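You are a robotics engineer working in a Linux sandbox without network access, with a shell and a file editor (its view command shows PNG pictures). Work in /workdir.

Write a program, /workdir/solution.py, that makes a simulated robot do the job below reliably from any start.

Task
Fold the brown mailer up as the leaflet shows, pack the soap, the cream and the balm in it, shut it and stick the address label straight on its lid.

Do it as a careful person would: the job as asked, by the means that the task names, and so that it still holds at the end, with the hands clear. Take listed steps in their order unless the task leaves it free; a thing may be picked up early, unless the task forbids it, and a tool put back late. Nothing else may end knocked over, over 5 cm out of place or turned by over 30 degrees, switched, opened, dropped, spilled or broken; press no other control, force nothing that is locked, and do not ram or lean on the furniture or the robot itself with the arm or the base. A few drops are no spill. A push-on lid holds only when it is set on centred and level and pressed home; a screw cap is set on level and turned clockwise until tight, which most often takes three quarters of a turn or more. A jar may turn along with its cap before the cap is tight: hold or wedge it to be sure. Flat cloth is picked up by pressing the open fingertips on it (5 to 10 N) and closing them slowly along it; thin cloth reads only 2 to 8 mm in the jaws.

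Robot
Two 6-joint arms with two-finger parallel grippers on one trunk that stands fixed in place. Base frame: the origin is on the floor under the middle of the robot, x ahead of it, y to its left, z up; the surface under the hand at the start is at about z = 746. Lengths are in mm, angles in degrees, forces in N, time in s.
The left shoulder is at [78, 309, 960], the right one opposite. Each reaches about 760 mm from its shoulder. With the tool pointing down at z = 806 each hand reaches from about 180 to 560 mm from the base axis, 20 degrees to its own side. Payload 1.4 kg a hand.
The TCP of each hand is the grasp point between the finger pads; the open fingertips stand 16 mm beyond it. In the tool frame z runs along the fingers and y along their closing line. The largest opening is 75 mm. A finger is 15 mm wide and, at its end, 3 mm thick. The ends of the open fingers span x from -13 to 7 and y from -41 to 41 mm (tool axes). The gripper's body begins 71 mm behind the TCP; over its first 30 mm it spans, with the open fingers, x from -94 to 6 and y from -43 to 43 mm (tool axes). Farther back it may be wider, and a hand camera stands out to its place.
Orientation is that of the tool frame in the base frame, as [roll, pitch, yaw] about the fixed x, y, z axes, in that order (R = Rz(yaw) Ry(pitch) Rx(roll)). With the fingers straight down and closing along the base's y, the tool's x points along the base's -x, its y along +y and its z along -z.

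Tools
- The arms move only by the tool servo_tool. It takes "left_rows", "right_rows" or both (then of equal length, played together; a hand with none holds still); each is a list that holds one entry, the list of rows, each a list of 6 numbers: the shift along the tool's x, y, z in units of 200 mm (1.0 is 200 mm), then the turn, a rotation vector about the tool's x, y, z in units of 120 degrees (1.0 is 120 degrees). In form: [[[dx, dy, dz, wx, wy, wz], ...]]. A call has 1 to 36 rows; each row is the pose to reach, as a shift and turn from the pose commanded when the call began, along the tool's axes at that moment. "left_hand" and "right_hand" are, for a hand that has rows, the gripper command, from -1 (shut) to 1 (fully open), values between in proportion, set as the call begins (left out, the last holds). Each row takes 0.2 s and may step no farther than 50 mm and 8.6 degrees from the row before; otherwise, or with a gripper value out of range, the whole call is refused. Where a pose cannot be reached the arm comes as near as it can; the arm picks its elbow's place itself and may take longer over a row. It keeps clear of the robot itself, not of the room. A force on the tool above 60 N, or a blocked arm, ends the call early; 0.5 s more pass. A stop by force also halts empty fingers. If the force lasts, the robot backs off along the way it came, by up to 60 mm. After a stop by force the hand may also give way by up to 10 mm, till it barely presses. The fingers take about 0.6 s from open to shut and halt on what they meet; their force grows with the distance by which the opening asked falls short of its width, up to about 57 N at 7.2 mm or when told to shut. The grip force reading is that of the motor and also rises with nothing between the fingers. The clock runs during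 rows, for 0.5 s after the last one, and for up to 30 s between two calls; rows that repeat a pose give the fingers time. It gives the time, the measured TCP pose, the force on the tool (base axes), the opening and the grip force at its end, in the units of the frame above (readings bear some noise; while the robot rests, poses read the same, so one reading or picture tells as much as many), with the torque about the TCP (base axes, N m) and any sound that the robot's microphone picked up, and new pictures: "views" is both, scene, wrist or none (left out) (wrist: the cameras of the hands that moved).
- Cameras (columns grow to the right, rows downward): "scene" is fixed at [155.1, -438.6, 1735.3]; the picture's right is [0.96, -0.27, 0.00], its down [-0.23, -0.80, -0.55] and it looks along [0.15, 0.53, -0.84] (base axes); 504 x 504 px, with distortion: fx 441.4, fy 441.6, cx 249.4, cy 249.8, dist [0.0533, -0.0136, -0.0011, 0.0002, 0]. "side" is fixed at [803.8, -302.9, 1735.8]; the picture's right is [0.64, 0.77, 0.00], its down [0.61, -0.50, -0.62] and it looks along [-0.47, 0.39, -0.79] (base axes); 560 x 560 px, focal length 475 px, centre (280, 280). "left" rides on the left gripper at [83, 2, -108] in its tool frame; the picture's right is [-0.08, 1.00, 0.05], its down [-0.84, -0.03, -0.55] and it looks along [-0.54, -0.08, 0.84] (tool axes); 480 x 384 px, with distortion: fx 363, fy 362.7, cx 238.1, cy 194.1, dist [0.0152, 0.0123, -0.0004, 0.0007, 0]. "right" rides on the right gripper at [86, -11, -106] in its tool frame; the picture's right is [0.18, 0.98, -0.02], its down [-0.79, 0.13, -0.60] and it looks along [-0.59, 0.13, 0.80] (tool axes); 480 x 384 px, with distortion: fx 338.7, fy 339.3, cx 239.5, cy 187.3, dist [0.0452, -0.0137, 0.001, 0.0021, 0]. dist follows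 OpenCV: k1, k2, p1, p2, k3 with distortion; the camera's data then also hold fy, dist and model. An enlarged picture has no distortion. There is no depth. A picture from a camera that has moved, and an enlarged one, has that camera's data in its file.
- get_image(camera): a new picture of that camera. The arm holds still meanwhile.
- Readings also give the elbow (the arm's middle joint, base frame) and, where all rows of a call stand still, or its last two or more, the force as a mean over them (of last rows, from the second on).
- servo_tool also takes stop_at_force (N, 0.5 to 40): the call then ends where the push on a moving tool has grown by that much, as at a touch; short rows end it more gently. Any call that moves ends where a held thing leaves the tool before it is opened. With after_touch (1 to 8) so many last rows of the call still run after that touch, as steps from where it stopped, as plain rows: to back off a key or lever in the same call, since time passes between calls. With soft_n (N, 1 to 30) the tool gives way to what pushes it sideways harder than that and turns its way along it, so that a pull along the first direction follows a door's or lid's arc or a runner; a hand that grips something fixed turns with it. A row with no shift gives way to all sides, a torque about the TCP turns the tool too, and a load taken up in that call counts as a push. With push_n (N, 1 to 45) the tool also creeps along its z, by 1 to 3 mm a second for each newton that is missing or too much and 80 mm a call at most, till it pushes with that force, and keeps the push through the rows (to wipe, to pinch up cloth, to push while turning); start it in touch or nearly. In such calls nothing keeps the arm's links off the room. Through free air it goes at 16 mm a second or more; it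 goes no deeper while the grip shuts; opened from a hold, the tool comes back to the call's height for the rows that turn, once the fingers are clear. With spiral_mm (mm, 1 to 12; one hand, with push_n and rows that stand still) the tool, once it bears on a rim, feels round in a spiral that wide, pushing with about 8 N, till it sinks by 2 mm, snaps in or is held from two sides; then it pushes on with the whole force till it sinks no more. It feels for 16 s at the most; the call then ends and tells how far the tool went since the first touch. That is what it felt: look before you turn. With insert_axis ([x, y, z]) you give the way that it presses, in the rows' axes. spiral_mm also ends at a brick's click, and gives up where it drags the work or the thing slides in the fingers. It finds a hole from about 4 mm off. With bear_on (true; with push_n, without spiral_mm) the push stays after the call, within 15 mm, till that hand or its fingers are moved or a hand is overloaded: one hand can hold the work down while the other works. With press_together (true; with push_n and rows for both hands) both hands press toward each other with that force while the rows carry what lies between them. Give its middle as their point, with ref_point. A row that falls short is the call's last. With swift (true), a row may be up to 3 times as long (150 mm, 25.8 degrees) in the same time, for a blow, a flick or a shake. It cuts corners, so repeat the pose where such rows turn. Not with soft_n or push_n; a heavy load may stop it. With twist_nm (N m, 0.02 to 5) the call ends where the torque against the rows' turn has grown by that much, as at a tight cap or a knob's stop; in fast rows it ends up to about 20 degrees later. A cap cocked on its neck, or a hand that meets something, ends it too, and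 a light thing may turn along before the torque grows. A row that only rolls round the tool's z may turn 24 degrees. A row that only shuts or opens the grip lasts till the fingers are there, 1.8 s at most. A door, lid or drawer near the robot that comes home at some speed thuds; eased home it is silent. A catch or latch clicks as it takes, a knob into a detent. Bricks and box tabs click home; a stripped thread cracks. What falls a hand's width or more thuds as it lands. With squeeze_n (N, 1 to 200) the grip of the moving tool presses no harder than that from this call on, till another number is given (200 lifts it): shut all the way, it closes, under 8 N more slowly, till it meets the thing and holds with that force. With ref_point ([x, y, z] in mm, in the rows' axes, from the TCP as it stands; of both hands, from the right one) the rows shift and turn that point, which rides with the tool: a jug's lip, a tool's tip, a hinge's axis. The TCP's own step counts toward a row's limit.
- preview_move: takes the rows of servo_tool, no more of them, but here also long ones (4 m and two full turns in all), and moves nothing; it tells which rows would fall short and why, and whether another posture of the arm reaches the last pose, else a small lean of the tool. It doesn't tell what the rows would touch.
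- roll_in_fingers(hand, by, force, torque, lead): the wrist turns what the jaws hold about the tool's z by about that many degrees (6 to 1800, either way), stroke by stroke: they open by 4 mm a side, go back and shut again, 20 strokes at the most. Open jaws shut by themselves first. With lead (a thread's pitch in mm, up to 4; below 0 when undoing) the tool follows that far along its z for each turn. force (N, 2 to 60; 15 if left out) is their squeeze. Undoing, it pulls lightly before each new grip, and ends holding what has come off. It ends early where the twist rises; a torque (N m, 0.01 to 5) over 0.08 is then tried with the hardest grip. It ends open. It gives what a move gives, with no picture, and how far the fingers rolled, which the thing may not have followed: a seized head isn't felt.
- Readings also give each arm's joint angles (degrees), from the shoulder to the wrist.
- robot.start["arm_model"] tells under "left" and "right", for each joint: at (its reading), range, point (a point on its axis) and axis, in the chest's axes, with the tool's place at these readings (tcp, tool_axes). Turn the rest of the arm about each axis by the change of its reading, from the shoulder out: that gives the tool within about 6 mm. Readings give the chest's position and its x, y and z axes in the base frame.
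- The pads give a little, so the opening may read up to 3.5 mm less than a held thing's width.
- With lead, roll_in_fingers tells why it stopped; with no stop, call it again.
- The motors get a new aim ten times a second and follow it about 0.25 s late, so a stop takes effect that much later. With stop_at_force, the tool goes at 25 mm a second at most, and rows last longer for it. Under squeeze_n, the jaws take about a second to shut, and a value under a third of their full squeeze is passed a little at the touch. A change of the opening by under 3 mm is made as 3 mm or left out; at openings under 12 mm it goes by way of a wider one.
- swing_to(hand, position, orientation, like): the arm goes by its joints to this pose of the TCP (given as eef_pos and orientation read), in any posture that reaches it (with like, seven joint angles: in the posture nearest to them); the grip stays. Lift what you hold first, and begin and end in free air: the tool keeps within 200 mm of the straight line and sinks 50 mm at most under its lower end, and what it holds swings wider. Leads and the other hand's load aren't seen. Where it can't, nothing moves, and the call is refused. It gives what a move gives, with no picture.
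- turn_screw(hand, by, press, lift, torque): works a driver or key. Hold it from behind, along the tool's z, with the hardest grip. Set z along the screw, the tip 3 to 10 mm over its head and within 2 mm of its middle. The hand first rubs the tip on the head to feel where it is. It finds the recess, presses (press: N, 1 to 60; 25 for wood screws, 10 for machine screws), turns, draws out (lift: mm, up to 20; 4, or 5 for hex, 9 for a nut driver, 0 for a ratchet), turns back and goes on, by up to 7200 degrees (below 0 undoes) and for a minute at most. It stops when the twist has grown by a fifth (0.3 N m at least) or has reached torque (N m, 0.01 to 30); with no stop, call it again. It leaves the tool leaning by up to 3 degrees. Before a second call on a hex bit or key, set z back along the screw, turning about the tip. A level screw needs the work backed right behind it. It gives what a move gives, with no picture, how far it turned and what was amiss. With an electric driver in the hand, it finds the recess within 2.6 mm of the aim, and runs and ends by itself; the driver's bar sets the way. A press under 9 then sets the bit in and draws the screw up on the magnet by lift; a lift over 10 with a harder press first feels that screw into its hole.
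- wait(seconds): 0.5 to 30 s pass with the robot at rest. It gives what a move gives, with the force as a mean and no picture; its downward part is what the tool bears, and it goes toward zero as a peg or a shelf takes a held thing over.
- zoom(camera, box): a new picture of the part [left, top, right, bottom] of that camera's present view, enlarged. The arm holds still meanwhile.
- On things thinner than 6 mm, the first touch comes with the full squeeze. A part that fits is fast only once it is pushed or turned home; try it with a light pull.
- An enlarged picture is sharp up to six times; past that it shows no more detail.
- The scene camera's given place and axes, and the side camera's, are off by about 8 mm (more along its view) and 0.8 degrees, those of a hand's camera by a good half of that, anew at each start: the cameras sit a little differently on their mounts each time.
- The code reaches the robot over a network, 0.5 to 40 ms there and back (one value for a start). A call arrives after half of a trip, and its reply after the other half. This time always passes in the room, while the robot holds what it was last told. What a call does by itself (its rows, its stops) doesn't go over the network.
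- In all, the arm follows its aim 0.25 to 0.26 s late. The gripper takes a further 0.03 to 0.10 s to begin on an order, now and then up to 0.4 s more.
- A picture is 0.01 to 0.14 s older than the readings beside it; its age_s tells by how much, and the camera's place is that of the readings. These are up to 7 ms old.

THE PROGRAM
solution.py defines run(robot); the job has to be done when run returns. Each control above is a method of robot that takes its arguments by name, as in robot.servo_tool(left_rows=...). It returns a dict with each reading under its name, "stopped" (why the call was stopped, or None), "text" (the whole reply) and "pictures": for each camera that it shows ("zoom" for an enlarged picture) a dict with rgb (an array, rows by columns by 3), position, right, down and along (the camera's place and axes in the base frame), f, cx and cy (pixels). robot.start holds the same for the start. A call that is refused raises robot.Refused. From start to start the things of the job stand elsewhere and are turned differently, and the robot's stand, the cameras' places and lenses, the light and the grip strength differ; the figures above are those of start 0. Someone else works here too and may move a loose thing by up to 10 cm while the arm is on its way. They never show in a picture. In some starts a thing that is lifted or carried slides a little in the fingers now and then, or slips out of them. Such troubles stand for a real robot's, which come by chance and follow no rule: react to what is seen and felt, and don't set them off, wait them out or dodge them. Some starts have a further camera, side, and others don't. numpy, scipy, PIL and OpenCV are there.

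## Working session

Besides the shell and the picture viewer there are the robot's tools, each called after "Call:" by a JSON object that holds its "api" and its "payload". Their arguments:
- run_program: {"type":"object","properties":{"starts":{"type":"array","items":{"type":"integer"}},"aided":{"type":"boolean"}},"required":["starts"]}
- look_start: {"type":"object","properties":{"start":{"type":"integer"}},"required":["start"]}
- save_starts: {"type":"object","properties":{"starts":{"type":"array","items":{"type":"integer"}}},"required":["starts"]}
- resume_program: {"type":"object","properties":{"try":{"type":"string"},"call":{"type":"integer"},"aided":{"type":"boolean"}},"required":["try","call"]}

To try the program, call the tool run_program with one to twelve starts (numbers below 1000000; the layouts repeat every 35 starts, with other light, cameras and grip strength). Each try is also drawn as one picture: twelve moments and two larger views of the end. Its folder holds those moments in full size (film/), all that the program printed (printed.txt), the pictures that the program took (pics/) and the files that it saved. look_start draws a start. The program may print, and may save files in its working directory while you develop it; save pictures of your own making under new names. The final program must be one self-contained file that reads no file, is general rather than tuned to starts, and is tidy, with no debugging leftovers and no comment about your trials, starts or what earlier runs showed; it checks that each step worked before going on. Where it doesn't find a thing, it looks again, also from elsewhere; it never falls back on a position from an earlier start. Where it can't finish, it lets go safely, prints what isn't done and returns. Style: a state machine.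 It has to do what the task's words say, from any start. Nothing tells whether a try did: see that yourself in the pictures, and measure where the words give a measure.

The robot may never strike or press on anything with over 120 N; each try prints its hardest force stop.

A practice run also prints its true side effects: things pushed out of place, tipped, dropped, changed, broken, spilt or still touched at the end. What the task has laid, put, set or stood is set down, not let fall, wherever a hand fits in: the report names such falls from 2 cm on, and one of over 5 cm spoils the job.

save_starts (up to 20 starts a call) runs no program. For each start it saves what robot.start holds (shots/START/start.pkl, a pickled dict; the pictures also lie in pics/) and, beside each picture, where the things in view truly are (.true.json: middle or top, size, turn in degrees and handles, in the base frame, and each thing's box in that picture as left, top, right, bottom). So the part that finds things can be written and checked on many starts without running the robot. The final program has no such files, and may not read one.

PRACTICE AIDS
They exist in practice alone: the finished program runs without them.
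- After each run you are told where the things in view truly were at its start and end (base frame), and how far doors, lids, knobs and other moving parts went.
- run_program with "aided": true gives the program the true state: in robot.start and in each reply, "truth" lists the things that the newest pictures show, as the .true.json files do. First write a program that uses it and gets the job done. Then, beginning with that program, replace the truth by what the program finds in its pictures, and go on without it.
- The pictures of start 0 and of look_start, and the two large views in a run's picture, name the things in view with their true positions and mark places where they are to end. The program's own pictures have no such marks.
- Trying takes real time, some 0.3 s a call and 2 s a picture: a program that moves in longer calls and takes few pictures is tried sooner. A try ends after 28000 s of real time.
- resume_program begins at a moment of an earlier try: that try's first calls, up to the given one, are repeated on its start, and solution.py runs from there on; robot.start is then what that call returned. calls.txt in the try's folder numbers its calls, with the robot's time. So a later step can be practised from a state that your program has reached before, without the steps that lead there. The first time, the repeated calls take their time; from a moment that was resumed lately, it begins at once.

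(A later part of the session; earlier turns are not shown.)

```bash
cd /workdir; cat $(tools/last)/notes.txt | cut -c1-220
```

```text
[59 0s] hold right -90/22/162 0.00
[61 80s] hold r at [ 16.  -42.4  -1.2] err [-4.  -2.4 -5.6] F [ 0.5  0.7 21.5] w 0.00 TRUE box[376, -38, 746] yaw-1 tilt0
[61 80s] == CHECKPOINT hold TRUE box[376, -38, 746] yaw-1 tilt0
[61 80s] flap [[0.49905950425035545, 1.0, 1.0], [0.04038582989428809, 1.0, -1.0], [5.034692075646574, -1.0, 1.0], [4.986384075202817, -1.0, -1.0]]
[62 83s] down l at [ -1.2 235.3  -0.7] err [-1.2  1.8 -0.4] F [0.3 0.3 4.4] w 56.20 TRUE box[376, -38, 746] yaw-1 tilt0
[63 84s] in l at [  0.7 226.9  -0.1] err [ 0.7 -2.6 -0.1] F [-2.3  5.   1.6] w 56.60 TRUE box[376, -39, 746] yaw-1 tilt0
[64 86s] up l at [  1.1 226.   14.8] err [ 1.1 -3.   2.8] F [ 3.5  3.2 -0.7] w 56.60 TRUE box[376, -39, 746] yaw-1 tilt0 Linner=2 Ltop=3 Louter=4
[65 88s] twist l at [ -0.9 226.5  13.5] err [-0.9 -2.5  1.5] F [-0.2  4.1  0.2] w 56.60 TRUE box[376, -39, 746] yaw-1 tilt0 Linner=3 Ltop=3 Louter=3
[66 90s] tilt l at [  0.1 220.5  13.7] err [ 0.1 -8.5  1.7] F [ 1.9  0.9 -0.6] w 56.20 TRUE box[376, -39, 746] yaw-1 tilt0 Linner=3 Ltop=4 Louter=6
[68 91s] on l at [  1.4 216.   29.1] err [  1.4 -10.    5.1] F [-0.2 -0.2 -2.8] w 56.20 TRUE box[376, -39, 746] yaw-1 tilt0 Linner=5 Ltop=6 Louter=12
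[70 93s] off l at [  0.9 239.1  52.6] err [0.9 0.1 0.6] F [-3.  -0.9  0.3] w 56.20 TRUE box[376, -39, 746] yaw-1 tilt0
[70 93s] wing [[7.963540576508574, 1.0, 1.0], [0.5054189062998133, 1.0, -1.0], [1.3545694890191429, -1.0, 1.0], [0.7850520467543053, -1.0, -1.0]]
[71 96s] down l at [134.7 118.6   1.1] err [ 0.7 -1.4  1.4] F [ 0.2 -0.5  0.7] w 56.20 TRUE box[376, -39, 746] yaw-1 tilt0
[72 97s] in l at [142.3 113.6   1. ] err [ 5.3 -3.8  1. ] F [0.  1.3 0.3] w 56.60 TRUE box[378, -39, 746] yaw-2 tilt0
[73 98s] up l at [161.3 100.5  24.6] err [ 24.  -16.5  13.6] F [-1.6  1.2 -0.1] w 56.20 TRUE box[378, -39, 746] yaw-2 tilt0 Llid wing=1
[74 100s] twist l at [164.6  93.   29.8] err [ 27.2 -24.1  18.8] F [ 5.  -3.3 -1.3] w 56.20 TRUE box[378, -39, 746] yaw-2 tilt0 Llid wing=1
[75 102s] tilt l at [159.2  97.   37.5] err [ 21.8 -20.1  26.5] F [ 2.2 -2.6 -0.4] w 56.20 TRUE box[378, -39, 746] yaw-2 tilt0 Llid wing=1
[77 104s] on l at [163.   94.6  52.6] err [ 23.3 -20.5  29.6] F [ 0.   0.1 -1. ] w 56.20 TRUE box[378, -39, 746] yaw-2 tilt0 Llid wing=1
[79 105s] off l at [126.9 124.9  48.1] err [-3.   1.3 -2.9] F [ 0.8 -0.2 -0.7] w 56.20 TRUE box[378, -39, 746] yaw-2 tilt0 Llid wing=1
[79 105s] front [[3.138036228025218, 1.0, 1.0], [3.851541258414024, 1.0, -1.0], [1.476340521913081, -1.0, 1.0], [1.9456016858802518, -1.0, -1.0]]
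[80 111s] down l at [-123.5   45.3    0.3] err [-0.4  0.3  0.6] F [0.1 0.6 0.7] w 56.20 TRUE box[378, -39, 746] yaw-2 tilt0
[81 112s] in l at [-114.1   44.7    0.5] err [ 5.  -0.3  0.5] F [-4.3  0.8  2.2] w 56.60 TRUE box[378, -39, 746] yaw-2 tilt0
[82 113s] up l at [-97.1  40.5  16. ] err [21.5 -4.5  7. ] F [-0.6 -0.2  0.3] w 56.20 TRUE box[379, -39, 746] yaw-2 tilt0
[83 115s] twist l at [-105.1   49.9   19.6] err [13.5  4.9 10.6] F [-3.5  6.3  0.5] w 56.20 TRUE box[379, -39, 746] yaw-2 tilt0
[84 116s] tilt l at [-101.4   43.5   14. ] err [17.2 -1.5  5. ] F [-0.9  4.   0.4] w 56.20 TRUE box[379, -39, 746] yaw-2 tilt0
[86 118s] on l at [-97.7  45.3  29.1] err [17.9  0.3  8.1] F [-0.2  1.3 -0.2] w 56.20 TRUE box[379, -39, 746] yaw-2 tilt0
[88 119s] off l at [-126.7   46.    49.5] err [1.9 1.  0.5] F [ 1.7 -3.4 -1.5] w 56.20 TRUE box[379, -39, 746] yaw-2 tilt0
[88 119s] wall 67 cpu 1
```

```bash
cd /workdir; cat > exp/e6.py <<'E'
def pry_path(E, way, corner, w):
    spot=vec(6.2*corner,way*w/2,16)
    def P(y,z,tilt,twist,yaw=5):
        R=rot(EX,-tilt)@rot(EZ,way*corner*yaw)@rot(EY,way*corner*twist)@leaning(0,0,180 if way>0 else 0)
        return E@frame(R,vec(0,y,z)-R@spot)
    return P,spot
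def main(robot):
    job=revive(Mover,robot); rig=job.rig
    M=job.place
    h='left'; w=56
    for name,E,lift,way,corner in (('front',placed(-119.1,45,90),9,-1,-1),('wing',placed(137,117.4,49),11,1,-1),):
        T=20 if name=='front' else 36
        P,spot=pry_path(M@E,way,corner,w)
        n=(M@E)[:3,1]
        job.go(h,P(4,22,8,-3),grip=w,then=[P(4,0,8,-3)],speed=40); st(job,'down',h,spot)
        rig.press(h,-4*EZ,2); st(job,'touch',h,spot)
        z=apply(job.arms[h].pose,spot)[2]+.7
        rig.line(h,[P(4,z,8,-3),P(2,z,8,-3),P(0,z,8,-3)],push=-3*n-1.2*EZ); st(job,'in',h,spot)
        rig.press(h,-3*n-5*EZ,2); st(job,'seat',h,spot)
        rig.press(h,-5*n-1*EZ,2); st(job,'load',h,spot)
        rig.line(h,[P(0,z+2,8,-3),P(-.5,z+lift-2,8,-3)],15,push=-5*n+.5*EZ); st(job,'up',h,spot)
        lift+=z-2
        rig.line(h,[P(-.5,lift,8,t,5-t/6) for t in range(0,25,4)],15,push=-5*n+.7*EZ); st(job,'twist',h,spot)
        rig.line(h,[P(-.5,lift,t,24,0) for t in range(12,T+1,4)],15,push=-4.5*n+.7*EZ); st(job,'tilt',h,spot)
        rig.picture(h)
        Q=job.arms[h].goal
        rig.line(h,[shifted(Q,-3*n+12*EZ)],15,push=-4*n+1.5*EZ); st(job,'on',h,spot)
        rig.picture(h)
        rig.line(h,[shifted(Q,6*n+14*EZ),shifted(Q,10*n+40*EZ)],50); st(job,'off',h,spot)
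E
python3 tools/build.py exp/e6.py runs/024_start31/ck_61.pkl && python3 tools/mock.py 31 | cut -c1-200 | grep -v " at "
```

```text
[85 34s] wall 0 cpu 1
```

Call:
{"api": "resume_program", "payload": {"try": "024_start31", "call": 61, "aided": true}}

```text
start 31: the program ran to its end; ended at 114 s after 24 calls; force stops 0; side effects: order is still touched; picture: runs/025_start31/film.png
truly, at the start (base frame, mm): brown mailer middle [376.0, -38.0, 746.0], turned -91.0 degrees; soap middle [579.0, 367.0, 759.0], turned -118.0 degrees; brown mailer inside top [380.0, -38.0, 747.0], turned -91.0 degrees; cream middle [484.0, 358.0, 760.0], turned 49.0 degrees; balm middle [420.0, 368.0, 759.0], turned -140.0 degrees; address label middle [374.0, -398.0, 819.0], turned -81.0 degrees; label feeder middle [399.0, -394.0, 782.0], turned -81.0 degrees; teal t-shirt middle [297.0, -599.0, 781.0], its own corners (two of the hem, then the upper outer ends) [[291.0, -678.0, 746.0], [285.0, -605.0, 746.0], [393.0, -556.0, 745.0], [210.0, -647.0, 745.0]], the middle of its top edge [315.0, -516.0, 749.0], 19% lying open; brown mailer right inner wall middle [374.0, -237.0, 746.0], turned to 0.0 degrees (shut 90.0, open 0.0); brown mailer right wall top middle [374.0, -203.0, 746.0], turned to 0.0 degrees (shut 90.0, open 0.0); washcloth middle [508.0, -575.0, 766.0], its own corners [[493.0, -622.0, 747.0], [571.0, -539.0, 747.0], [474.0, -552.0, 784.0], [410.0, -638.0, 747.0]], 28% lying open; brown mailer right front ear middle [288.0, -157.0, 746.0], turned to -0.0 degrees (shut 90.0, open 0.0); brown mailer right outer wall middle [375.0, -168.0, 746.0], turned to -0.0 degrees (shut 90.0, open 0.0); order board middle [484.0, 379.0, 747.0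], turned -88.0 degrees; brown mailer right back ear middle [462.0, -159.0, 746.0], turned to 0.0 degrees (shut 90.0, open 0.0); left drawer of the table middle [431.0, 290.0, 649.0], slid to 0.0 (shut 0.0, open 310.0)
truly, at the end (base frame, mm): brown mailer middle [378.0, -39.0, 746.0], turned -92.0 degrees; soap middle [579.0, 367.0, 759.0], turned -118.0 degrees; brown mailer inside top [382.0, -39.0, 747.0], turned -92.0 degrees; cream middle [484.0, 358.0, 760.0], turned 49.0 degrees; balm middle [420.0, 368.0, 759.0], turned -140.0 degrees; address label middle [374.0, -398.0, 819.0], turned -81.0 degrees; brown mailer left back ear middle [468.0, 79.0, 746.0], turned to 0.0 degrees (shut 90.0, open 0.0); brown mailer back wall middle [466.0, -41.0, 746.0], turned to 0.0 degrees (shut 90.0, open 0.0); brown mailer left lid wing middle [556.0, 66.0, 746.0], turned to 0.9 degrees (shut 90.0, open 0.0); brown mailer right outer wall middle [374.0, -169.0, 746.0], turned to 0.0 degrees (shut 90.0, open 0.0); brown mailer right back ear middle [461.0, -161.0, 746.0], turned to 0.0 degrees (shut 90.0, open 0.0); brown mailer front wall middle [290.0, -36.0, 746.0], turned to 0.9 degrees (shut 90.0, open 0.0); brown mailer right wall top middle [373.0, -204.0, 746.0], turned to -0.0 degrees (shut 90.0, open 0.0); brown mailer right front ear middle [287.0, -156.0, 746.0], turned to 0.0 degrees (shut 90.0, open 0.0); brown mailer lid middle [552.0, -44.0, 746.0], turned to -0.0 degrees (shut 90.0, open 0.0); brown mailer left outer wall middle [381.0, 91.0, 746.0], turned to 0.0 degrees (shut 90.0, open 0.0)
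truly, parts that move: brown mailer right inner wall turns from 90 (shut) to 0 (open) degrees: 0 at the start, 0 to 0 on the way, -0 at the end; brown mailer right wall top turns from 90 (shut) to 0 (open) degrees: 0 at the start, 0 to 0 on the way, -0 at the end; brown mailer right front ear turns from 90 (shut) to 0 (open) degrees: -0 at the start, -0 to -0 on the way, 0 at the end; brown mailer right outer wall turns from 90 (shut) to 0 (open) degrees: -0 at the start, -0 to -0 on the way, 0 at the end; brown mailer right back ear turns from 90 (shut) to 0 (open) degrees: 0 at the start, 0 to 0 on the way, 0 at the end; left drawer of the table slides from 0 (shut) to 310 (open) mm: 0 at the start, 0 to 0 on the way, 0 at the end; right drawer of the table slides from 0 (shut) to 310 (open) mm: 0 at the start, 0 to 0 on the way, 0 at the end; brown mailer left inner wall turns from 90 (shut) to 0 (open) degrees: 0 at the start, 0 to 0 on the way, 0 at the end
```

```bash
cd /workdir; cat $(tools/last)/notes.txt | cut -c1-220
```

```text
[62 85s] down l at [-122.4   45.2    0.2] err [0.7 0.2 0.2] F [-0.2 -1.   3.3] w 56.20 TRUE box[376, -38, 746] yaw-1 tilt0
[63 86s] touch l at [-122.9   45.1   -0.1] err [ 0.2  0.1 -0.1] F [ 0.7 -1.4  4.9] w 56.20 TRUE box[376, -38, 746] yaw-1 tilt0
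[64 87s] in l at [-117.5   45.8    0. ] err [ 1.6  0.8 -0.5] F [-3.2  1.3  0.4] w 56.60 TRUE box[376, -38, 746] yaw-1 tilt0
[65 88s] seat l at [-117.9   45.8   -0.3] err [ 1.2  0.8 -0.9] F [-3.5  1.5  5.4] w 56.60 TRUE box[376, -38, 746] yaw-1 tilt0
[66 89s] load l at [-116.9   45.6    0.4] err [ 2.2  0.6 -0.2] F [-2.5 -0.4  0.3] w 56.60 TRUE box[376, -38, 746] yaw-1 tilt0
[67 90s] up l at [-116.8   45.7    5.4] err [ 1.8  0.7 -2.2] F [-3.9  0.3 -2.5] w 56.60 TRUE box[376, -38, 746] yaw-1 tilt0 front=4
[68 92s] twist l at [-88.1  35.8  19. ] err [30.5 -9.2 11.4] F [ 1.  -1.7 -1.2] w 56.20 TRUE box[376, -38, 746] yaw-1 tilt0
[69 93s] tilt l at [-93.9  37.1  20.1] err [24.7 -7.9 12.5] F [ 1.5 -2.1 -2. ] w 56.20 TRUE box[376, -38, 746] yaw-1 tilt0
[71 95s] on l at [-91.3  35.4  34.9] err [24.3 -9.6 15.3] F [-0.3  0.6 -0.6] w 56.20 TRUE box[376, -38, 746] yaw-1 tilt0
[73 96s] off l at [-127.6   45.    47.2] err [ 1.  -0.  -0.4] F [ 1.  -2.1 -0.5] w 56.20 TRUE box[376, -38, 746] yaw-1 tilt0
[74 102s] down l at [134.1 121.2   1.3] err [0.1 1.1 1.3] F [ 1.4 -1.5  1.2] w 56.20 TRUE box[376, -38, 746] yaw-1 tilt0
[75 102s] touch l at [133.6 121.7  -0.6] err [-0.4  1.6 -0.6] F [ 5.2 -2.6  3.2] w 56.20 TRUE box[376, -38, 746] yaw-1 tilt0
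[76 104s] in l at [139.7 116.4   0.8] err [ 2.7 -1.   0.6] F [ 7.2 -1.6 -0.6] w 56.60 TRUE box[376, -38, 746] yaw-1 tilt0
[77 105s] seat l at [138.5 116.9  -0.8] err [ 1.5 -0.5 -0.9] F [-8.4  5.4  4.1] w 56.20 TRUE box[376, -38, 746] yaw-1 tilt0
[78 106s] load l at [141.9 114.5   0.5] err [ 4.9 -2.9  0.3] F [-8.   4.4 -0.2] w 56.60 TRUE box[377, -39, 746] yaw-1 tilt0
[79 107s] up l at [161.8 100.1  21.2] err [ 24.4 -17.   12.1] F [-0.7  1.6 -0.2] w 56.20 TRUE box[378, -39, 746] yaw-2 tilt0
[80 109s] twist l at [164.   93.7  25.4] err [ 26.7 -23.4  16.3] F [-4.7  3.3 -0.5] w 56.20 TRUE box[378, -39, 746] yaw-2 tilt0
[81 111s] tilt l at [159.8  97.4  36. ] err [ 22.5 -19.7  26.9] F [ 1.5 -0.9  0.3] w 56.20 TRUE box[378, -39, 746] yaw-2 tilt0
[83 112s] on l at [163.2  95.8  48.9] err [ 23.5 -19.3  27.8] F [-0.1 -0.4 -1.6] w 56.20 TRUE box[378, -39, 746] yaw-2 tilt0
[85 114s] off l at [127.8 124.   48. ] err [-2.   0.4 -1.1] F [ 1.5 -0.9 -1.4] w 56.20 TRUE box[378, -39, 746] yaw-2 tilt0
[85 114s] wall 62 cpu 1
```

```bash
cd /workdir
cat tools/layouts.py; cd tools; python3 layouts.py; ls ../view
```

```text
from dev import *
def things(n):
    T={}
    for f in glob.glob(f'/workdir/shots/{n}/pics/*.true.json'):
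        for t in json.load(open(f))['things']: T[t['name']]=t
    return T
if __name__=='__main__':
  ims=[]
  for n in range(35):
    T=things(n); k=.2
    im=np.full((int(720*k),int(1400*k),3),255,np.uint8)
    def px(p): p=np.array(p); return np.round(np.c_[(700-p[:,1])*k,(820-p[:,0])*k]*16).astype(np.int32)
    m=T['brown mailer']; M=placed(*m['centre'][:2],m['yaw']+90)
    for nme,p in PANELS.items(): cv2.fillPoly(im,[px(apply(M,np.c_[p.outline,0*p.outline[:,0]]))],(200,150,90) if nme!='bottom' else (150,100,50),cv2.LINE_AA,4)
    for nme,c in (('order board',(180,180,120)),('soap',(0,160,0)),('cream',(0,0,255)),('balm',(255,120,0)),('label feeder',(60,60,60)),('address label',(200,200,255))):
        if nme in T:
            t=T[nme]; P=placed(*t['centre'][:2],t['yaw']); a,b=np.array(t['size'][:2])/2
            cv2.fillPoly(im,[px(apply(P,[(a,b,0),(-a,b,0),(-a,-b,0),(a,-b,0)]))],c,cv2.LINE_AA,4)
    for nme,t in T.items():
        if 'drawer' in nme:
            h=np.array(t['handles'][0])-np.array(t['axis'])*t['now']; d=np.cross(t['axis'],EZ)
            cv2.polylines(im,[px([h-900*d,h+900*d])],False,(255,0,0),1,cv2.LINE_AA,4)
        if 'corners' in t: cv2.polylines(im,[px(t['corners'])],True,(200,0,200),1,cv2.LINE_AA,4)
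    cv2.polylines(im,[px([(172,422),(172,-422)])],False,(0,0,0),1,cv2.LINE_AA,4)
    cv2.drawMarker(im,tuple(int(v) for v in px([(350,0)])[0]//16),(0,0,0),cv2.MARKER_CROSS,6)
    cv2.putText(im,'%d: %d %d %d'%(n,*m['centre'][:2],m['yaw']+90),(3,12),0,.4,(0,0,0),1); im[-1]=0; im[:,-1]=0
    ims.append(im)
  sheet(ims,5,'/workdir/view/a.png')
a.png
b.png
cal.pkl
```

View /workdir/view/a.png

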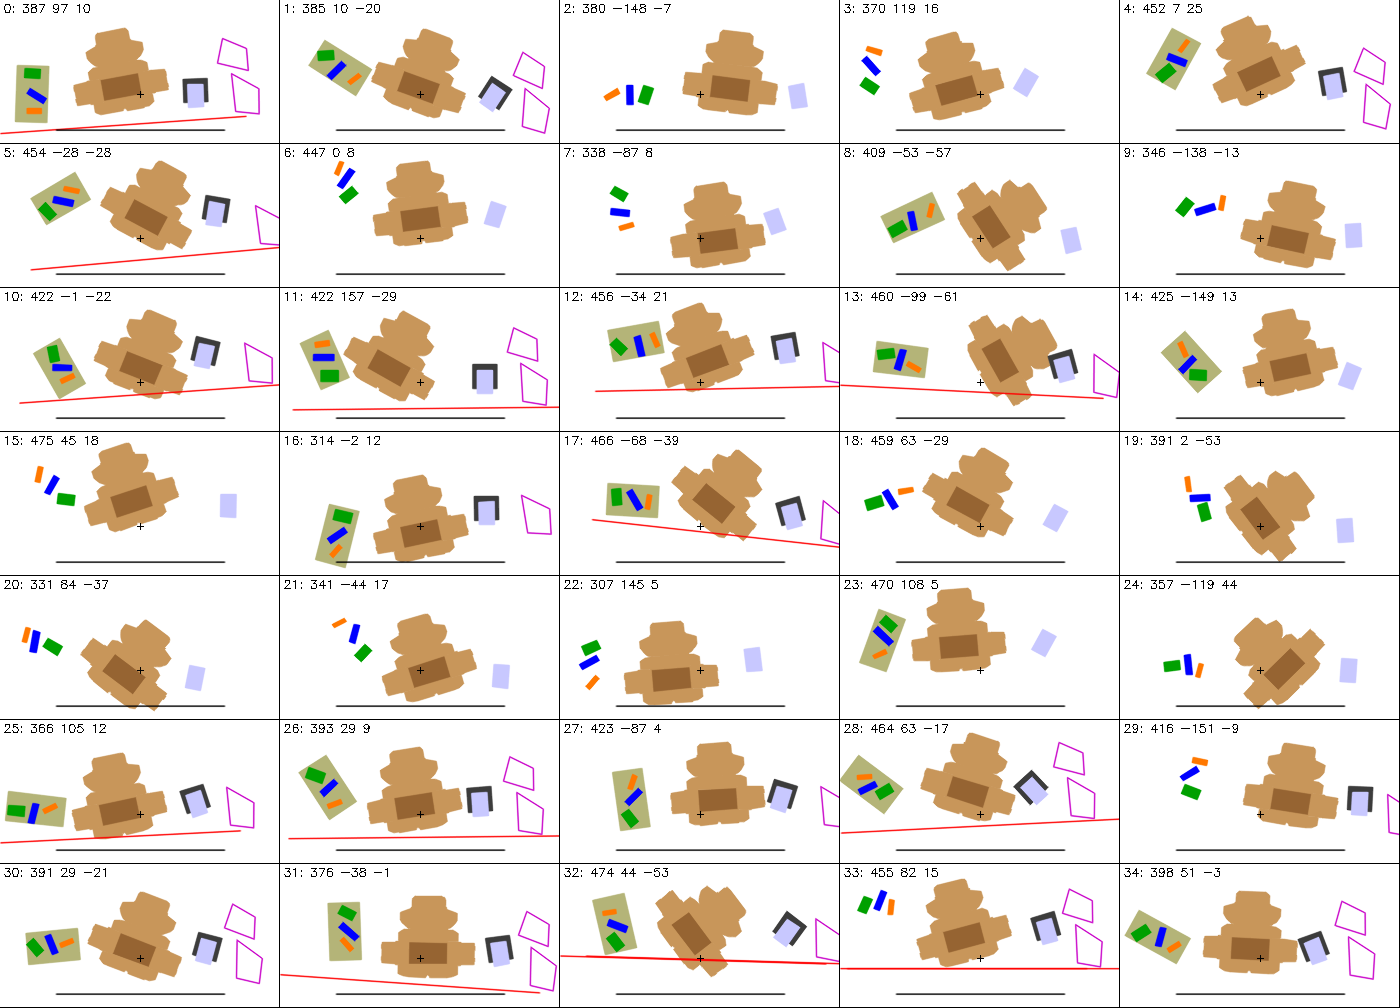

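```bash
cd /workdir; for r in 019 020 021 022 023; do echo == $r; grep -o "^\[[0-9]* [0-9]*s\] [a-z0-9 ]* \|F \[[^]]*\]\|tilt[0-9]*.*" runs/${r}_start31/notes.txt | tr '\n' ' ' | sed 's/\[\([0-9]*\) \([0-9]*s\)\]/\n\1 \2/g' | cut -c1-110 | head -32; done
```

```text
== 019

71 92s down is  F [0.6 0.9 2.4] 
72 93s in is  F [-0.2  3.7  1.9] 
73 95s up is  F [-0.9  1.4 -0.7] 
74 96s 20 is  F [ 2.8  1.1 -1. ] 
75 97s 35 is  F [2.3 1.3 0.2] 
76 98s 50 is  F [-5.1 -1.3  1.4] 
78 100s under is  F [ 3.1  3.  -1.7] tilt0 Linner=3 Ltop=4 Louter=6 
79 100s wall 19 cpu  
== 020

80 101s raise is  F [-3.  -1.3 -0.7] 
81 103s close is  F [ 4.5  1.6 -2.3] 
82 104s close is  F [-3.1 -1.4  1.4] 
83 105s close is  F [-3.9 -1.7  0.8] tilt0 Linner=6 Ltop=6 Louter=16 
84 108s 45 is  F [ 3.8  1.8 -3.1] 
85 110s released is  F [-1.3 -1.6 -2.4] 
86 111s wait is  F [-0.1 -0.5 -0.7] 
87 117s wait is  F [-0.1 -0.4 -0.8] 
89 123s regrip is  F [-0.2 -0.4  4.3] 
90 127s 90 is  F [-2.5  2.  -0.2] 
91 129s released is  F [ 0.4  0.6 -1.6] 
92 130s wait is  F [-0.1 -0.1 -0.7] 
93 136s wait is  F [ 0.  -0.  -0.7] 
95 144s regrip is  F [0.2 0.9 2.3] 
95 144s wall 70 cpu  
== 021

85 109s 65 is  F [-3.8  0.5 -3. ] 
86 111s released is  F [-0.5 -0.7  0. ] 
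87 113s wait is  F [-1.5 -0.7  0.2] 
88 118s wait is  F [-1.  -0.6  0.2] 
90 122s regrip is  F [ 1.1  0.5 -0.3] 
90 122s wall 30 cpu  
== 022

87 114s 92 is  F [-4.7  3.8 -1.7] tilt0 Linn 
88 116s released is  F [-0.6  0.   0.8] tilt0 Linn 
90 120s at70 is  F [0.6 3.4 4.4] tilt0 Linn 
92 123s 120 is  F [-0.8  2.   0.3] tilt0 Lout 
93 125s released is  F [0.6 0.  0.3] tilt0 Lout 
95 136s 120 is  F [-0.9  1.6  0.7] tilt0 Lout 
96 138s released is  F [-2.8 -1.8  2.4] tilt0 Lout 
98 142s 150 is  F [-1.6  3.3  3.6] tilt0 Lout 
99 144s released is  F [-1.2  0.7  1.2] tilt0 Lout 
101 155s 150 is  F [-1.1  3.3  3.3] tilt0 Lout 
102 157s released is  F [ 0.  -1.3  0.2] tilt0 Lout 
104 160s 168 is  F [-3.   8.1 11.3] tilt0 Lout 
105 162s released is  F [ 2.1 -0.9  0. ] tilt0 Lout 
106 183s wait is  F [ 0.4 -0.2  0.5] tilt0 Lout tilt0 Louter=84 Linner=1 
106 183s wall 114 cpu  
== 023

108 195s 152 is  F [-1.6  3.3  3.8] tilt0 Lout 
109 198s released is  F [-1.6 -0.4  1.2] tilt0 Lout 
111 220s 152 is  F [-1.3  3.6  4. ] tilt0 Lout 
112 222s released is  F [-1.  -0.9  1.5] tilt0 Lout 
114 255s 152 is  F [-0.9  3.4  4.4] tilt0 Lout 
115 257s released is  F [0.6 0.  0.5] tilt0 Lout 
117 260s 152 is  F [-1.3  4.3  4.8] tilt0 Lout 
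118 262s released is  F [-2.1 -0.9  0.7] tilt0 Lout 
120 266s 152 is  F [-1.5  3.7  3.1] tilt0 Lout 
121 268s released is  F [-1.5 -0.4  1.2] tilt0 Lout tilt0 Louter=83 Linner=1 
121 268s wall 137 cpu  
```

```bash
cd /workdir; python3 - <<'E'
import pickle
for r in ('018','020','021','022'):
    out=[]
    for e in pickle.load(open(f'runs/{r}_start31/log.pkl','rb')):
        T={t['name']:t.get('now') for t in e['reply'].get('truth',[])}
        if 'clock' in e['reply']: out.append('%.0fs %s/%s/%s'%(e['reply']['clock'],*[T.get('brown mailer left '+n) for n in ('outer wall','wall top','inner wall')]))
    print(r,' | '.join(out[:16]))
E
cat exp/e5.py
```

```text
018 83s -0.0/0.0/0.0 | 84s 0.0/0.0/-0.0 | 85s 3.0/2.0/1.8 | 86s 3.1/2.6/2.2 | 88s 2.3/2.6/2.2 | 89s 0.2/1.0/1.1 | 90s 0.2/1.0/1.1
020 101s 19.3/7.9/7.0 | 103s 19.1/7.7/7.0 | 104s 17.3/6.9/6.3 | 105s 16.4/6.2/5.7 | 108s 38.1/4.8/3.7 | 110s 11.4/0.3/0.5 | 111s 11.4/0.3/0.5 | 117s 11.4/0.3/0.5 | 120s 11.1/0.2/0.4 | 123s 11.1/0.2/0.4 | 127s 11.1/0.2/0.4 | 129s 11.1/0.2/0.4 | 130s 11.1/0.2/0.4 | 136s 11.1/0.2/0.4 | 140s 11.0/-0.5/-0.5 | 144s 16.1/0.4/0.1
021 106s 19.8/7.6/7.0 | 109s 59.1/4.2/3.1 | 111s 24.4/1.0/1.1 | 113s 24.4/1.0/1.1 | 118s 24.4/1.0/1.1 | 120s 24.4/1.0/1.1 | 122s 28.0/-0.5/-1.0
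022 106s 19.8/7.6/7.0 | 108s 17.7/8.1/8.1 | 109s 17.6/8.1/8.1 | 114s 84.9/4.8/3.8 | 116s 38.4/1.2/1.3 | 118s 38.4/1.2/1.3 | 120s 71.8/0.2/1.2 | 122s 115.6/0.2/1.2 | 123s 115.6/0.2/1.2 | 125s 58.9/0.2/1.2 | 128s 115.2/0.2/1.2 | 136s 115.2/0.2/1.2 | 138s 65.9/0.2/1.2 | 141s 139.8/0.2/1.2 | 142s 139.8/0.2/1.2 | 144s 75.2/0.2/1.2
def main(robot):
    job=revive(Bench,robot); rig=job.rig
    M=job.place
    def T(p,R): return M@tip_pose(p,R)
    def st(tag,h,off=0):
        a=job.arms[h]; A={t['name'][13:].replace(' wall',''):t['now'] for t in DEV['truth'] or [] if 'now' in t}
        note(tag,'is',apply(inv(M)@a.pose,TIP+off*EY),'F',a.force,[A.get('left '+n) for n in ('outer','top','inner')],a.opening,tr()[:40])
        job.angles.update({k:v for k,v in A.items() if k in PANELS})
    h='left'
    def A(o,t,i): return {'left outer':o,'left top':t,'left inner':i}
    def G(a,depth=14,off=0): return M@folded(a)['left inner']@tip_pose((0,INNER_END-depth,MID+off),leaning(90,90,180))
    def O(o,tilt,off=0): return T(apply(folded(A(o,0,0))['left outer'],vec(0,WIDTH+50,-1-off)),leaning(90,tilt,180))
    rig.grip(h,0,4,squeeze_n=200)
    RL=leaning(-90,30,180)
    rig.line('right',[T((0,-40,15),RL),T((0,-80,15),RL),T((0,-80,3),RL)]); rig.press('right',vec(0,0,-8))
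    rig.play({h:through(job.arms[h].goal,[G(A(o,0,0)) for o in np.linspace(25,92,10)],80)}); st(92,h)
    rig.line(h,[G(A(80,0,0)),G(A(70,0,0)),G(A(60,0,0)),G(A(50,0,0),-20)],60,grip=30); st('released',h)
    rig.line(h,[O(45,50,110),O(25,70,10)@frame(p=(0,0,-90)),O(40,70,15)],80,grip=0) if 0 else None
    rig.line(h,[T((0,215,70),leaning(90,50,180))],80,grip=0)
    at=42
    def Q(o,r,tilt): return T(apply(folded(A(o,0,0))['left outer'],vec(0,WIDTH+r,-2)),leaning(90,tilt,180))
    rig.line(h,[Q(40,115,60),Q(60,90,55),Q(70,50,50)],80); st('at70',h)
    at=70
    for top,hold in ((120,.5),(120,8),(150,.5),(150,8),(168,.5)):
        rig.line(h,[O(o,np.interp(o,(70,150),(50,25))) for o in np.linspace(at,top,8)],80); 
        rig.call('wait',seconds=hold); st(top,h)
        at=0.62*(top-20)-6
        rig.line(h,[O(o,np.interp(o,(50,70,150),(66,50,25))) for o in np.linspace(top,at,8)],80); st('released',h)
    rig.call('wait',seconds=20); st('wait',h)
    checkpoint(job,'flip1')
```

```bash
cd /workdir; cat > exp/e7.py <<'E'
def main(robot):
    job=revive(Mover,robot); rig=job.rig
    M=job.place; U=M[:3,0]
    rig.press('right',-32*EZ-3*U); st(job,'hold','right')
    h='left'; w=50; way=-1; spot=vec(0,way*w/2,16); v=25
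    def P(a,r,n,tilt):
        R=leaning(180,tilt,90)
        p=apply(folded({'front':a})['front'],vec(-DEPTH-r,v,n))
        return M@frame(R,p-R@spot)
    def F(a,radial,normal): return M[:3,:3]@folded({'front':a})['front'][:3,:3]@vec(radial,0,normal)
    L=62.6
    job.go(h,P(0,L+4,22,8),grip=w,then=[P(0,L+4,0,8)],speed=40); st(job,'down',h,spot)
    rig.press(h,-4*EZ,2); st(job,'touch',h,spot)
    z=apply(job.arms[h].pose,spot)[2]+.7
    rig.line(h,[P(0,L+4,z,8),P(0,L+2,z,8),P(0,L,z,8)],push=F(0,3,-1.5)); st(job,'in',h,spot)
    rig.press(h,F(0,4,-5),2); st(job,'seat',h,spot)
    rig.press(h,F(0,12,-3),3); st(job,'load',h,spot)
    for a0,a1 in ((0,8),(8,20),(20,32),(32,45)):
        A=np.linspace(a0,a1,6)
        rig.play({h:[P(a,L,z,8) for a in A]},None,{h:[F(a,12,min(2,a/5)) for a in A]}); st(job,a1,h,spot)
    rig.press(h,F(45,0,0),2); st(job,'unload',h,spot)
    rig.line(h,[P(40,L+8,0,8)],40); st(job,'off',h,spot)
E
python3 tools/build.py exp/e7.py runs/024_start31/ck_61.pkl && python3 tools/mock.py 31 | cut -c1-200 | grep -v " at "
```

```text
[73 19s] wall 0 cpu 1
```

Call:
{"api": "resume_program", "payload": {"try": "024_start31", "call": 61, "aided": true}}

```text
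start 31: the program ran to its end; ended at 100 s after 12 calls; force stops 0; side effects: order is still touched; picture: runs/026_start31/film.png
truly, at the start (base frame, mm): brown mailer middle [376.0, -38.0, 746.0], turned -91.0 degrees; soap middle [579.0, 367.0, 759.0], turned -118.0 degrees; brown mailer inside top [380.0, -38.0, 747.0], turned -91.0 degrees; cream middle [484.0, 358.0, 760.0], turned 49.0 degrees; balm middle [420.0, 368.0, 759.0], turned -140.0 degrees; address label middle [374.0, -398.0, 819.0], turned -81.0 degrees; label feeder middle [399.0, -394.0, 782.0], turned -81.0 degrees; teal t-shirt middle [297.0, -599.0, 781.0], its own corners (two of the hem, then the upper outer ends) [[291.0, -678.0, 746.0], [285.0, -605.0, 746.0], [393.0, -556.0, 745.0], [210.0, -647.0, 745.0]], the middle of its top edge [315.0, -516.0, 749.0], 19% lying open; brown mailer right inner wall middle [374.0, -237.0, 746.0], turned to 0.0 degrees (shut 90.0, open 0.0); brown mailer right wall top middle [374.0, -203.0, 746.0], turned to 0.0 degrees (shut 90.0, open 0.0); washcloth middle [508.0, -575.0, 766.0], its own corners [[493.0, -622.0, 747.0], [571.0, -539.0, 747.0], [474.0, -552.0, 784.0], [410.0, -638.0, 747.0]], 28% lying open; brown mailer right front ear middle [288.0, -157.0, 746.0], turned to -0.0 degrees (shut 90.0, open 0.0); brown mailer right outer wall middle [375.0, -168.0, 746.0], turned to -0.0 degrees (shut 90.0, open 0.0); order board middle [484.0, 379.0, 747.0], turned -88.0 degrees; brown mailer right back ear middle [462.0, -159.0, 746.0], turned to 0.0 degrees (shut 90.0, open 0.0); left drawer of the table middle [431.0, 290.0, 649.0], slid to 0.0 (shut 0.0, open 310.0)
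truly, at the end (base frame, mm): brown mailer middle [382.0, -38.0, 746.0], turned -93.0 degrees; soap middle [579.0, 367.0, 759.0], turned -118.0 degrees; brown mailer inside top [386.0, -39.0, 747.0], turned -93.0 degrees; cream middle [484.0, 358.0, 760.0], turned 49.0 degrees; balm middle [420.0, 368.0, 759.0], turned -140.0 degrees; address label middle [374.0, -398.0, 819.0], turned -81.0 degrees; brown mailer front wall middle [294.0, -33.0, 746.0], turned to 0.0 degrees (shut 90.0, open 0.0); brown mailer right outer wall middle [374.0, -168.0, 746.0], turned to 0.1 degrees (shut 90.0, open 0.0); brown mailer back wall middle [470.0, -43.0, 746.0], turned to 0.0 degrees (shut 90.0, open 0.0); brown mailer right back ear middle [461.0, -163.0, 746.0], turned to 0.1 degrees (shut 90.0, open 0.0); brown mailer left front ear middle [302.0, 86.0, 746.0], turned to 0.0 degrees (shut 90.0, open 0.0); brown mailer right wall top middle [372.0, -203.0, 746.0], turned to -0.0 degrees (shut 90.0, open 0.0); brown mailer right front ear middle [288.0, -153.0, 746.0], turned to 0.0 degrees (shut 90.0, open 0.0); brown mailer left outer wall middle [389.0, 92.0, 746.0], turned to 0.1 degrees (shut 90.0, open 0.0); brown mailer right inner wall middle [371.0, -237.0, 746.0], turned to -0.0 degrees (shut 90.0, open 0.0); brown mailer lid middle [556.0, -48.0, 746.0], turned to -0.0 degrees (shut 90.0, open 0.0)
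truly, parts that move: brown mailer right inner wall turns from 90 (shut) to 0 (open) degrees: 0 at the start, 0 to 0 on the way, -0 at the end; brown mailer right wall top turns from 90 (shut) to 0 (open) degrees: 0 at the start, 0 to 0 on the way, -0 at the end; brown mailer right front ear turns from 90 (shut) to 0 (open) degrees: -0 at the start, -0 to -0 on the way, 0 at the end; brown mailer right outer wall turns from 90 (shut) to 0 (open) degrees: -0 at the start, -0 to 0.1 on the way, 0.1 at the end; brown mailer right back ear turns from 90 (shut) to 0 (open) degrees: 0 at the start, 0 to 0.1 on the way, 0.1 at the end; left drawer of the table slides from 0 (shut) to 310 (open) mm: 0 at the start, 0 to 0 on the way, 0 at the end; right drawer of the table slides from 0 (shut) to 310 (open) mm: 0 at the start, 0 to 0 on the way, 0 at the end; brown mailer left inner wall turns from 90 (shut) to 0 (open) degrees: 0 at the start, 0 to 0 on the way, 0 at the end
```

```bash
cd /workdir; cat $(tools/last)/notes.txt | cut -c1-220
```

```text
[62 81s] hold r at [  9.2 -44.7  -7.8] err [-10.8  -4.7 -12.1] F [ 6.3 -1.5 30.7] w 0.00 TRUE box[376, -38, 746] yaw-1 tilt0
[63 86s] down l at [-122.4   26.2    0.3] err [0.7 1.2 0.3] F [-0.7  0.5  4.3] w 49.90 TRUE box[376, -38, 746] yaw-1 tilt0
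[64 87s] touch l at [-122.9   26.2    0.1] err [0.2 1.2 0.1] F [0.4 0.1 6.1] w 49.90 TRUE box[376, -38, 746] yaw-1 tilt0
[65 89s] in l at [-117.9   27.3    0.4] err [ 1.2  2.3 -0.4] F [-3.   0.3  2.6] w 50.30 TRUE box[376, -38, 746] yaw-1 tilt0
[66 90s] seat l at [-118.    27.3    0. ] err [ 1.1  2.3 -0.8] F [-2.1  0.2  4.7] w 50.30 TRUE box[376, -38, 746] yaw-1 tilt0
[67 91s] load l at [-113.    28.8    0.6] err [ 6.1  3.8 -0.2] F [-7.7 -2.2 -2.4] w 51.10 TRUE box[378, -38, 746] yaw-2 tilt0
[68 92s] 8 l at [-109.    31.1    9.1] err [ 9.6  6.1 -0.4] F [-6.2 -0.5 -2.2] w 51.10 TRUE box[381, -38, 746] yaw-3 tilt0 front=8
[69 94s] 20 l at [-71.7  30.9  25.4] err [43.9  5.9  3.1] F [-1.   0.2 -2.7] w 50.30 TRUE box[382, -38, 746] yaw-3 tilt0
[70 96s] 32 l at [-68.3  33.2  27.3] err [41.6  8.2 -6.8] F [-2.5  5.9 -3.6] w 50.30 TRUE box[382, -38, 746] yaw-3 tilt0
[71 98s] 45 l at [-70.   35.7  29.6] err [ 31.2  10.7 -15.7] F [-1.4 -0.2 -5. ] w 50.30 TRUE box[382, -38, 746] yaw-3 tilt0
[72 99s] unload l at [-97.7  29.6  46.2] err [3.6 4.6 0.9] F [ 0.3  0.5 -0.1] w 50.30 TRUE box[382, -38, 746] yaw-3 tilt0
[73 100s] off l at [-105.8   27.6   45.6] err [ 5.8  2.6 -0.1] F [ 3.8 -3.7 -2.5] w 50.30 TRUE box[382, -38, 746] yaw-3 tilt0
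[73 100s] wall 35 cpu 1
```

```bash
cd /workdir
python3 - <<'E'
import re
s=open('src/b_card.py').read()
old=s[s.index("        self.corner = self.outline.min(0) - 2"):s.index("def die_cut")]
new='''        self.corner = self.outline.min(0) - 2
        cover = np.ones((np.ptp(self.outline, axis=0)[::-1] + 5).astype(int), np.uint8)
        cv2.fillPoly(cover, [np.round((self.outline - self.corner) * 8).astype(np.int32)], 0, shift=3)
        self.beside = ndimage.distance_transform_edt(cover)

    def outside(self, xy):
        """How far points in the panel's plane lie beyond its rim."""
        within = np.clip(xy - self.corner, 0, np.array(self.beside.shape[::-1]) - 1)
        i = np.round(within).astype(int)
        return self.beside[i[..., 1], i[..., 0]] + np.linalg.norm(xy - self.corner - within, axis=-1)

    def covers(self, xy):
        return self.outside(xy) == 0


'''
s=s.replace(old,new); open('src/b_card.py','w').write(s)
s=open('src/d_plan.py').read()
old=s[s.index("def card_distance"):s.index("def leaning")]
new='''def card_distance(points, place, angles, skip=()):
    """Distance of points from the mailer's panels."""
    best = np.full(points.shape[:-1], 90.0)
    for name, t in folded(angles).items():
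        if name not in skip:
            p = apply(inv(place @ t), points)
            above = np.maximum(np.abs(p[..., 2] - MID) - MID, 0)
            near = above < best
            best[near] = np.minimum(best[near], np.hypot(above[near], PANELS[name].outside(p[near][:, :2])))
    return best


'''
s=s.replace(old,new); open('src/d_plan.py','w').write(s)
E
cat > /tmp/t.py <<'E'
import sys; sys.path.insert(0,'/workdir/tools')
from ctx import ctx
g,job=ctx('006_start31/ck_59.pkl'); globals().update(g)
for h in HANDS: print(job.arms[h].errors[16:22], apply(job.arms[h].stand,job.arms[h].chain.points[:2]))
import itertools
arm=job.arms['left']
def cost(poses,w=0):
    c,r,m=body_spheres(arm,poses,w); q=arm.posture(poses)[0]
    big=r>8
    free=np.minimum(c[...,2]-25*(r>20),box_distance(c,*job.obstacles['stand']))-r
    return np.maximum(np.maximum((18-m)/14,(34-q[...,2])/22),((20-free[...,big])/22.5).max(-1))
for yaw in (-30,-15,0,15,30):
  for y in (-80,0,80):
    row=[]
    for x in (330,370,410,450):
        M=placed(x,y,yaw); best=(9,)
        for psi,beta,u in itertools.product((40,55,70,85),(-10,0,10,20,30),(0,35)):
            G=folded({'left top':psi/2,'left inner':psi/2})['left inner']@tip_pose((u,INNER_END-16,MID),rot(EZ,-beta)@leaning(90,90,180))
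            c=cost(np.array([M@hinge(vec(-DEPTH,0,MID),EY,-a)@G for a in (0,20,40,60)])).max()
            best=min(best,(c,psi,beta,u))
        rod=[]
        for th in (40,60,90,120,140):
            T=M@folded({'back':th})['lid']; P=apply(T,(135,80,-3)); turns=M[:3,:3]@LEANINGS; poses=poses_at(P,turns)
            c=cost(poses); ok=c<.7
            cc,r,_=body_spheres(arm,poses[ok]); n=len(hand_spheres(0))
            rod.append(99)
            for bend in (0,10,20,30,40,50):
                d=(card_distance(cc,M,{'back':th,'left wing':bend,'left back ear':bend})-r).min(1) if ok.any() else np.array([-9])
                if d.max()>-1.2: rod[-1]=bend; break
        row.append('%.1f %s rod%s'%(best[0],best[1:],rod))
    print(yaw,y,' | '.join(row))
E
time python3 /tmp/t.py
```

```text
[-14.9   5.    6.5   0.2  -1.3   0.4] [[ 59.9 299.9 169.1]
 [ 74.5 313.6 210. ]]
[ 7.   3.5  4.1  0.4 -0.5  0.5] [[  59.9 -300.1  169.1]
 [  78.2 -308.1  210. ]]
-30 -80 0.0 (70, -10, 35) rod[0, 0, 99, 0, 0] | -0.3 (85, -10, 35) rod[0, 0, 99, 0, 0] | 1.0 (85, -10, 0) rod[0, 0, 99, 0, 0] | 7.9 (40, -10, 0) rod[0, 0, 0, 10, 0]
-30 0 0.1 (70, 0, 0) rod[0, 0, 99, 0, 0] | -0.1 (70, -10, 35) rod[0, 0, 99, 0, 0] | -0.2 (85, -10, 35) rod[0, 0, 99, 0, 0] | 1.0 (85, -10, 0) rod[0, 0, 99, 0, 0]
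-30 80 -0.1 (70, -10, 35) rod[0, 0, 99, 0, 0] | -0.1 (85, 0, 0) rod[0, 0, 99, 0, 0] | -0.3 (85, -10, 35) rod[0, 0, 99, 0, 0] | 1.0 (85, -10, 0) rod[0, 0, 99, 0, 0]
-15 -80 -0.1 (40, 0, 35) rod[0, 0, 10, 0, 0] | -0.3 (55, 0, 35) rod[0, 0, 20, 0, 0] | -0.2 (85, -10, 35) rod[0, 0, 0, 0, 0] | 0.1 (70, -10, 35) rod[0, 0, 0, 0, 0]
-15 0 -0.1 (40, 0, 35) rod[0, 0, 20, 0, 0] | -0.2 (55, 0, 35) rod[0, 0, 20, 0, 0] | 0.1 (70, 0, 0) rod[0, 0, 99, 0, 0] | -0.2 (85, -10, 35) rod[0, 0, 99, 0, 0]
-15 80 -0.1 (55, 0, 35) rod[0, 0, 20, 0, 0] | 0.0 (70, 0, 35) rod[0, 0, 30, 0, 0] | -0.0 (70, -10, 35) rod[0, 0, 99, 0, 0] | -0.1 (70, -10, 35) rod[0, 0, 99, 0, 0]
0 -80 0.9 (85, 20, 35) rod[0, 0, 0, 0, 0] | 0.1 (40, 10, 35) rod[0, 0, 0, 0, 0] | -0.6 (40, 10, 35) rod[0, 0, 0, 0, 0] | -0.4 (70, 0, 35) rod[0, 0, 0, 0, 0]
0 0 0.9 (85, 20, 35) rod[0, 0, 0, 0, 0] | 0.1 (40, 10, 35) rod[0, 0, 0, 0, 0] | -0.1 (40, 0, 35) rod[0, 0, 0, 0, 0] | -0.2 (85, 0, 35) rod[0, 0, 20, 0, 0]
0 80 0.9 (85, 20, 35) rod[0, 0, 0, 0, 0] | 0.3 (40, 0, 35) rod[0, 0, 0, 0, 0] | -0.1 (40, 0, 35) rod[0, 0, 20, 0, 0] | -0.1 (55, 0, 35) rod[0, 0, 20, 0, 0]
15 -80 0.0 (70, 30, 35) rod[0, 0, 0, 0, 0] | 0.0 (70, 30, 35) rod[0, 0, 0, 0, 0] | 0.6 (55, 30, 35) rod[0, 0, 0, 0, 0] | -0.4 (40, 20, 35) rod[0, 0, 0, 0, 0]
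15 0 0.0 (70, 30, 35) rod[0, 0, 0, 0, 0] | 0.2 (70, 30, 35) rod[0, 0, 0, 0, 0] | 0.7 (55, 30, 35) rod[0, 0, 0, 0, 0] | -0.0 (40, 20, 35) rod[0, 0, 0, 0, 0]
15 80 0.2 (85, 30, 35) rod[0, 0, 0, 0, 0] | 0.6 (70, 30, 35) rod[0, 0, 0, 0, 0] | 0.9 (85, 20, 35) rod[0, 0, 0, 0, 0] | -0.1 (40, 10, 35) rod[0, 0, 0, 0, 0]
30 -80 0.4 (85, 30, 35) rod[0, 0, 0, 0, 0] | -0.2 (85, 30, 35) rod[0, 0, 0, 0, 0] | -0.0 (85, 30, 35) rod[0, 0, 0, 0, 0] | 0.0 (70, 30, 35) rod[0, 0, 0, 0, 0]
30 0 0.4 (85, 30, 35) rod[0, 0, 0, 0, 0] | -0.2 (85, 30, 35) rod[0, 0, 0, 0, 0] | 0.0 (70, 30, 35) rod[0, 0, 0, 0, 0] | 0.0 (70, 30, 35) rod[0, 0, 0, 0, 0]
30 80 0.4 (85, 30, 35) rod[0, 0, 0, 0, 0] | -0.2 (85, 30, 35) rod[0, 0, 0, 0, 0] | 0.0 (70, 30, 35) rod[0, 0, 0, 0, 0] | 0.3 (70, 30, 35) rod[0, 0, 0, 0, 0]
real	0m36.470s
user	0m34.393s
sys	0m2.131s
```

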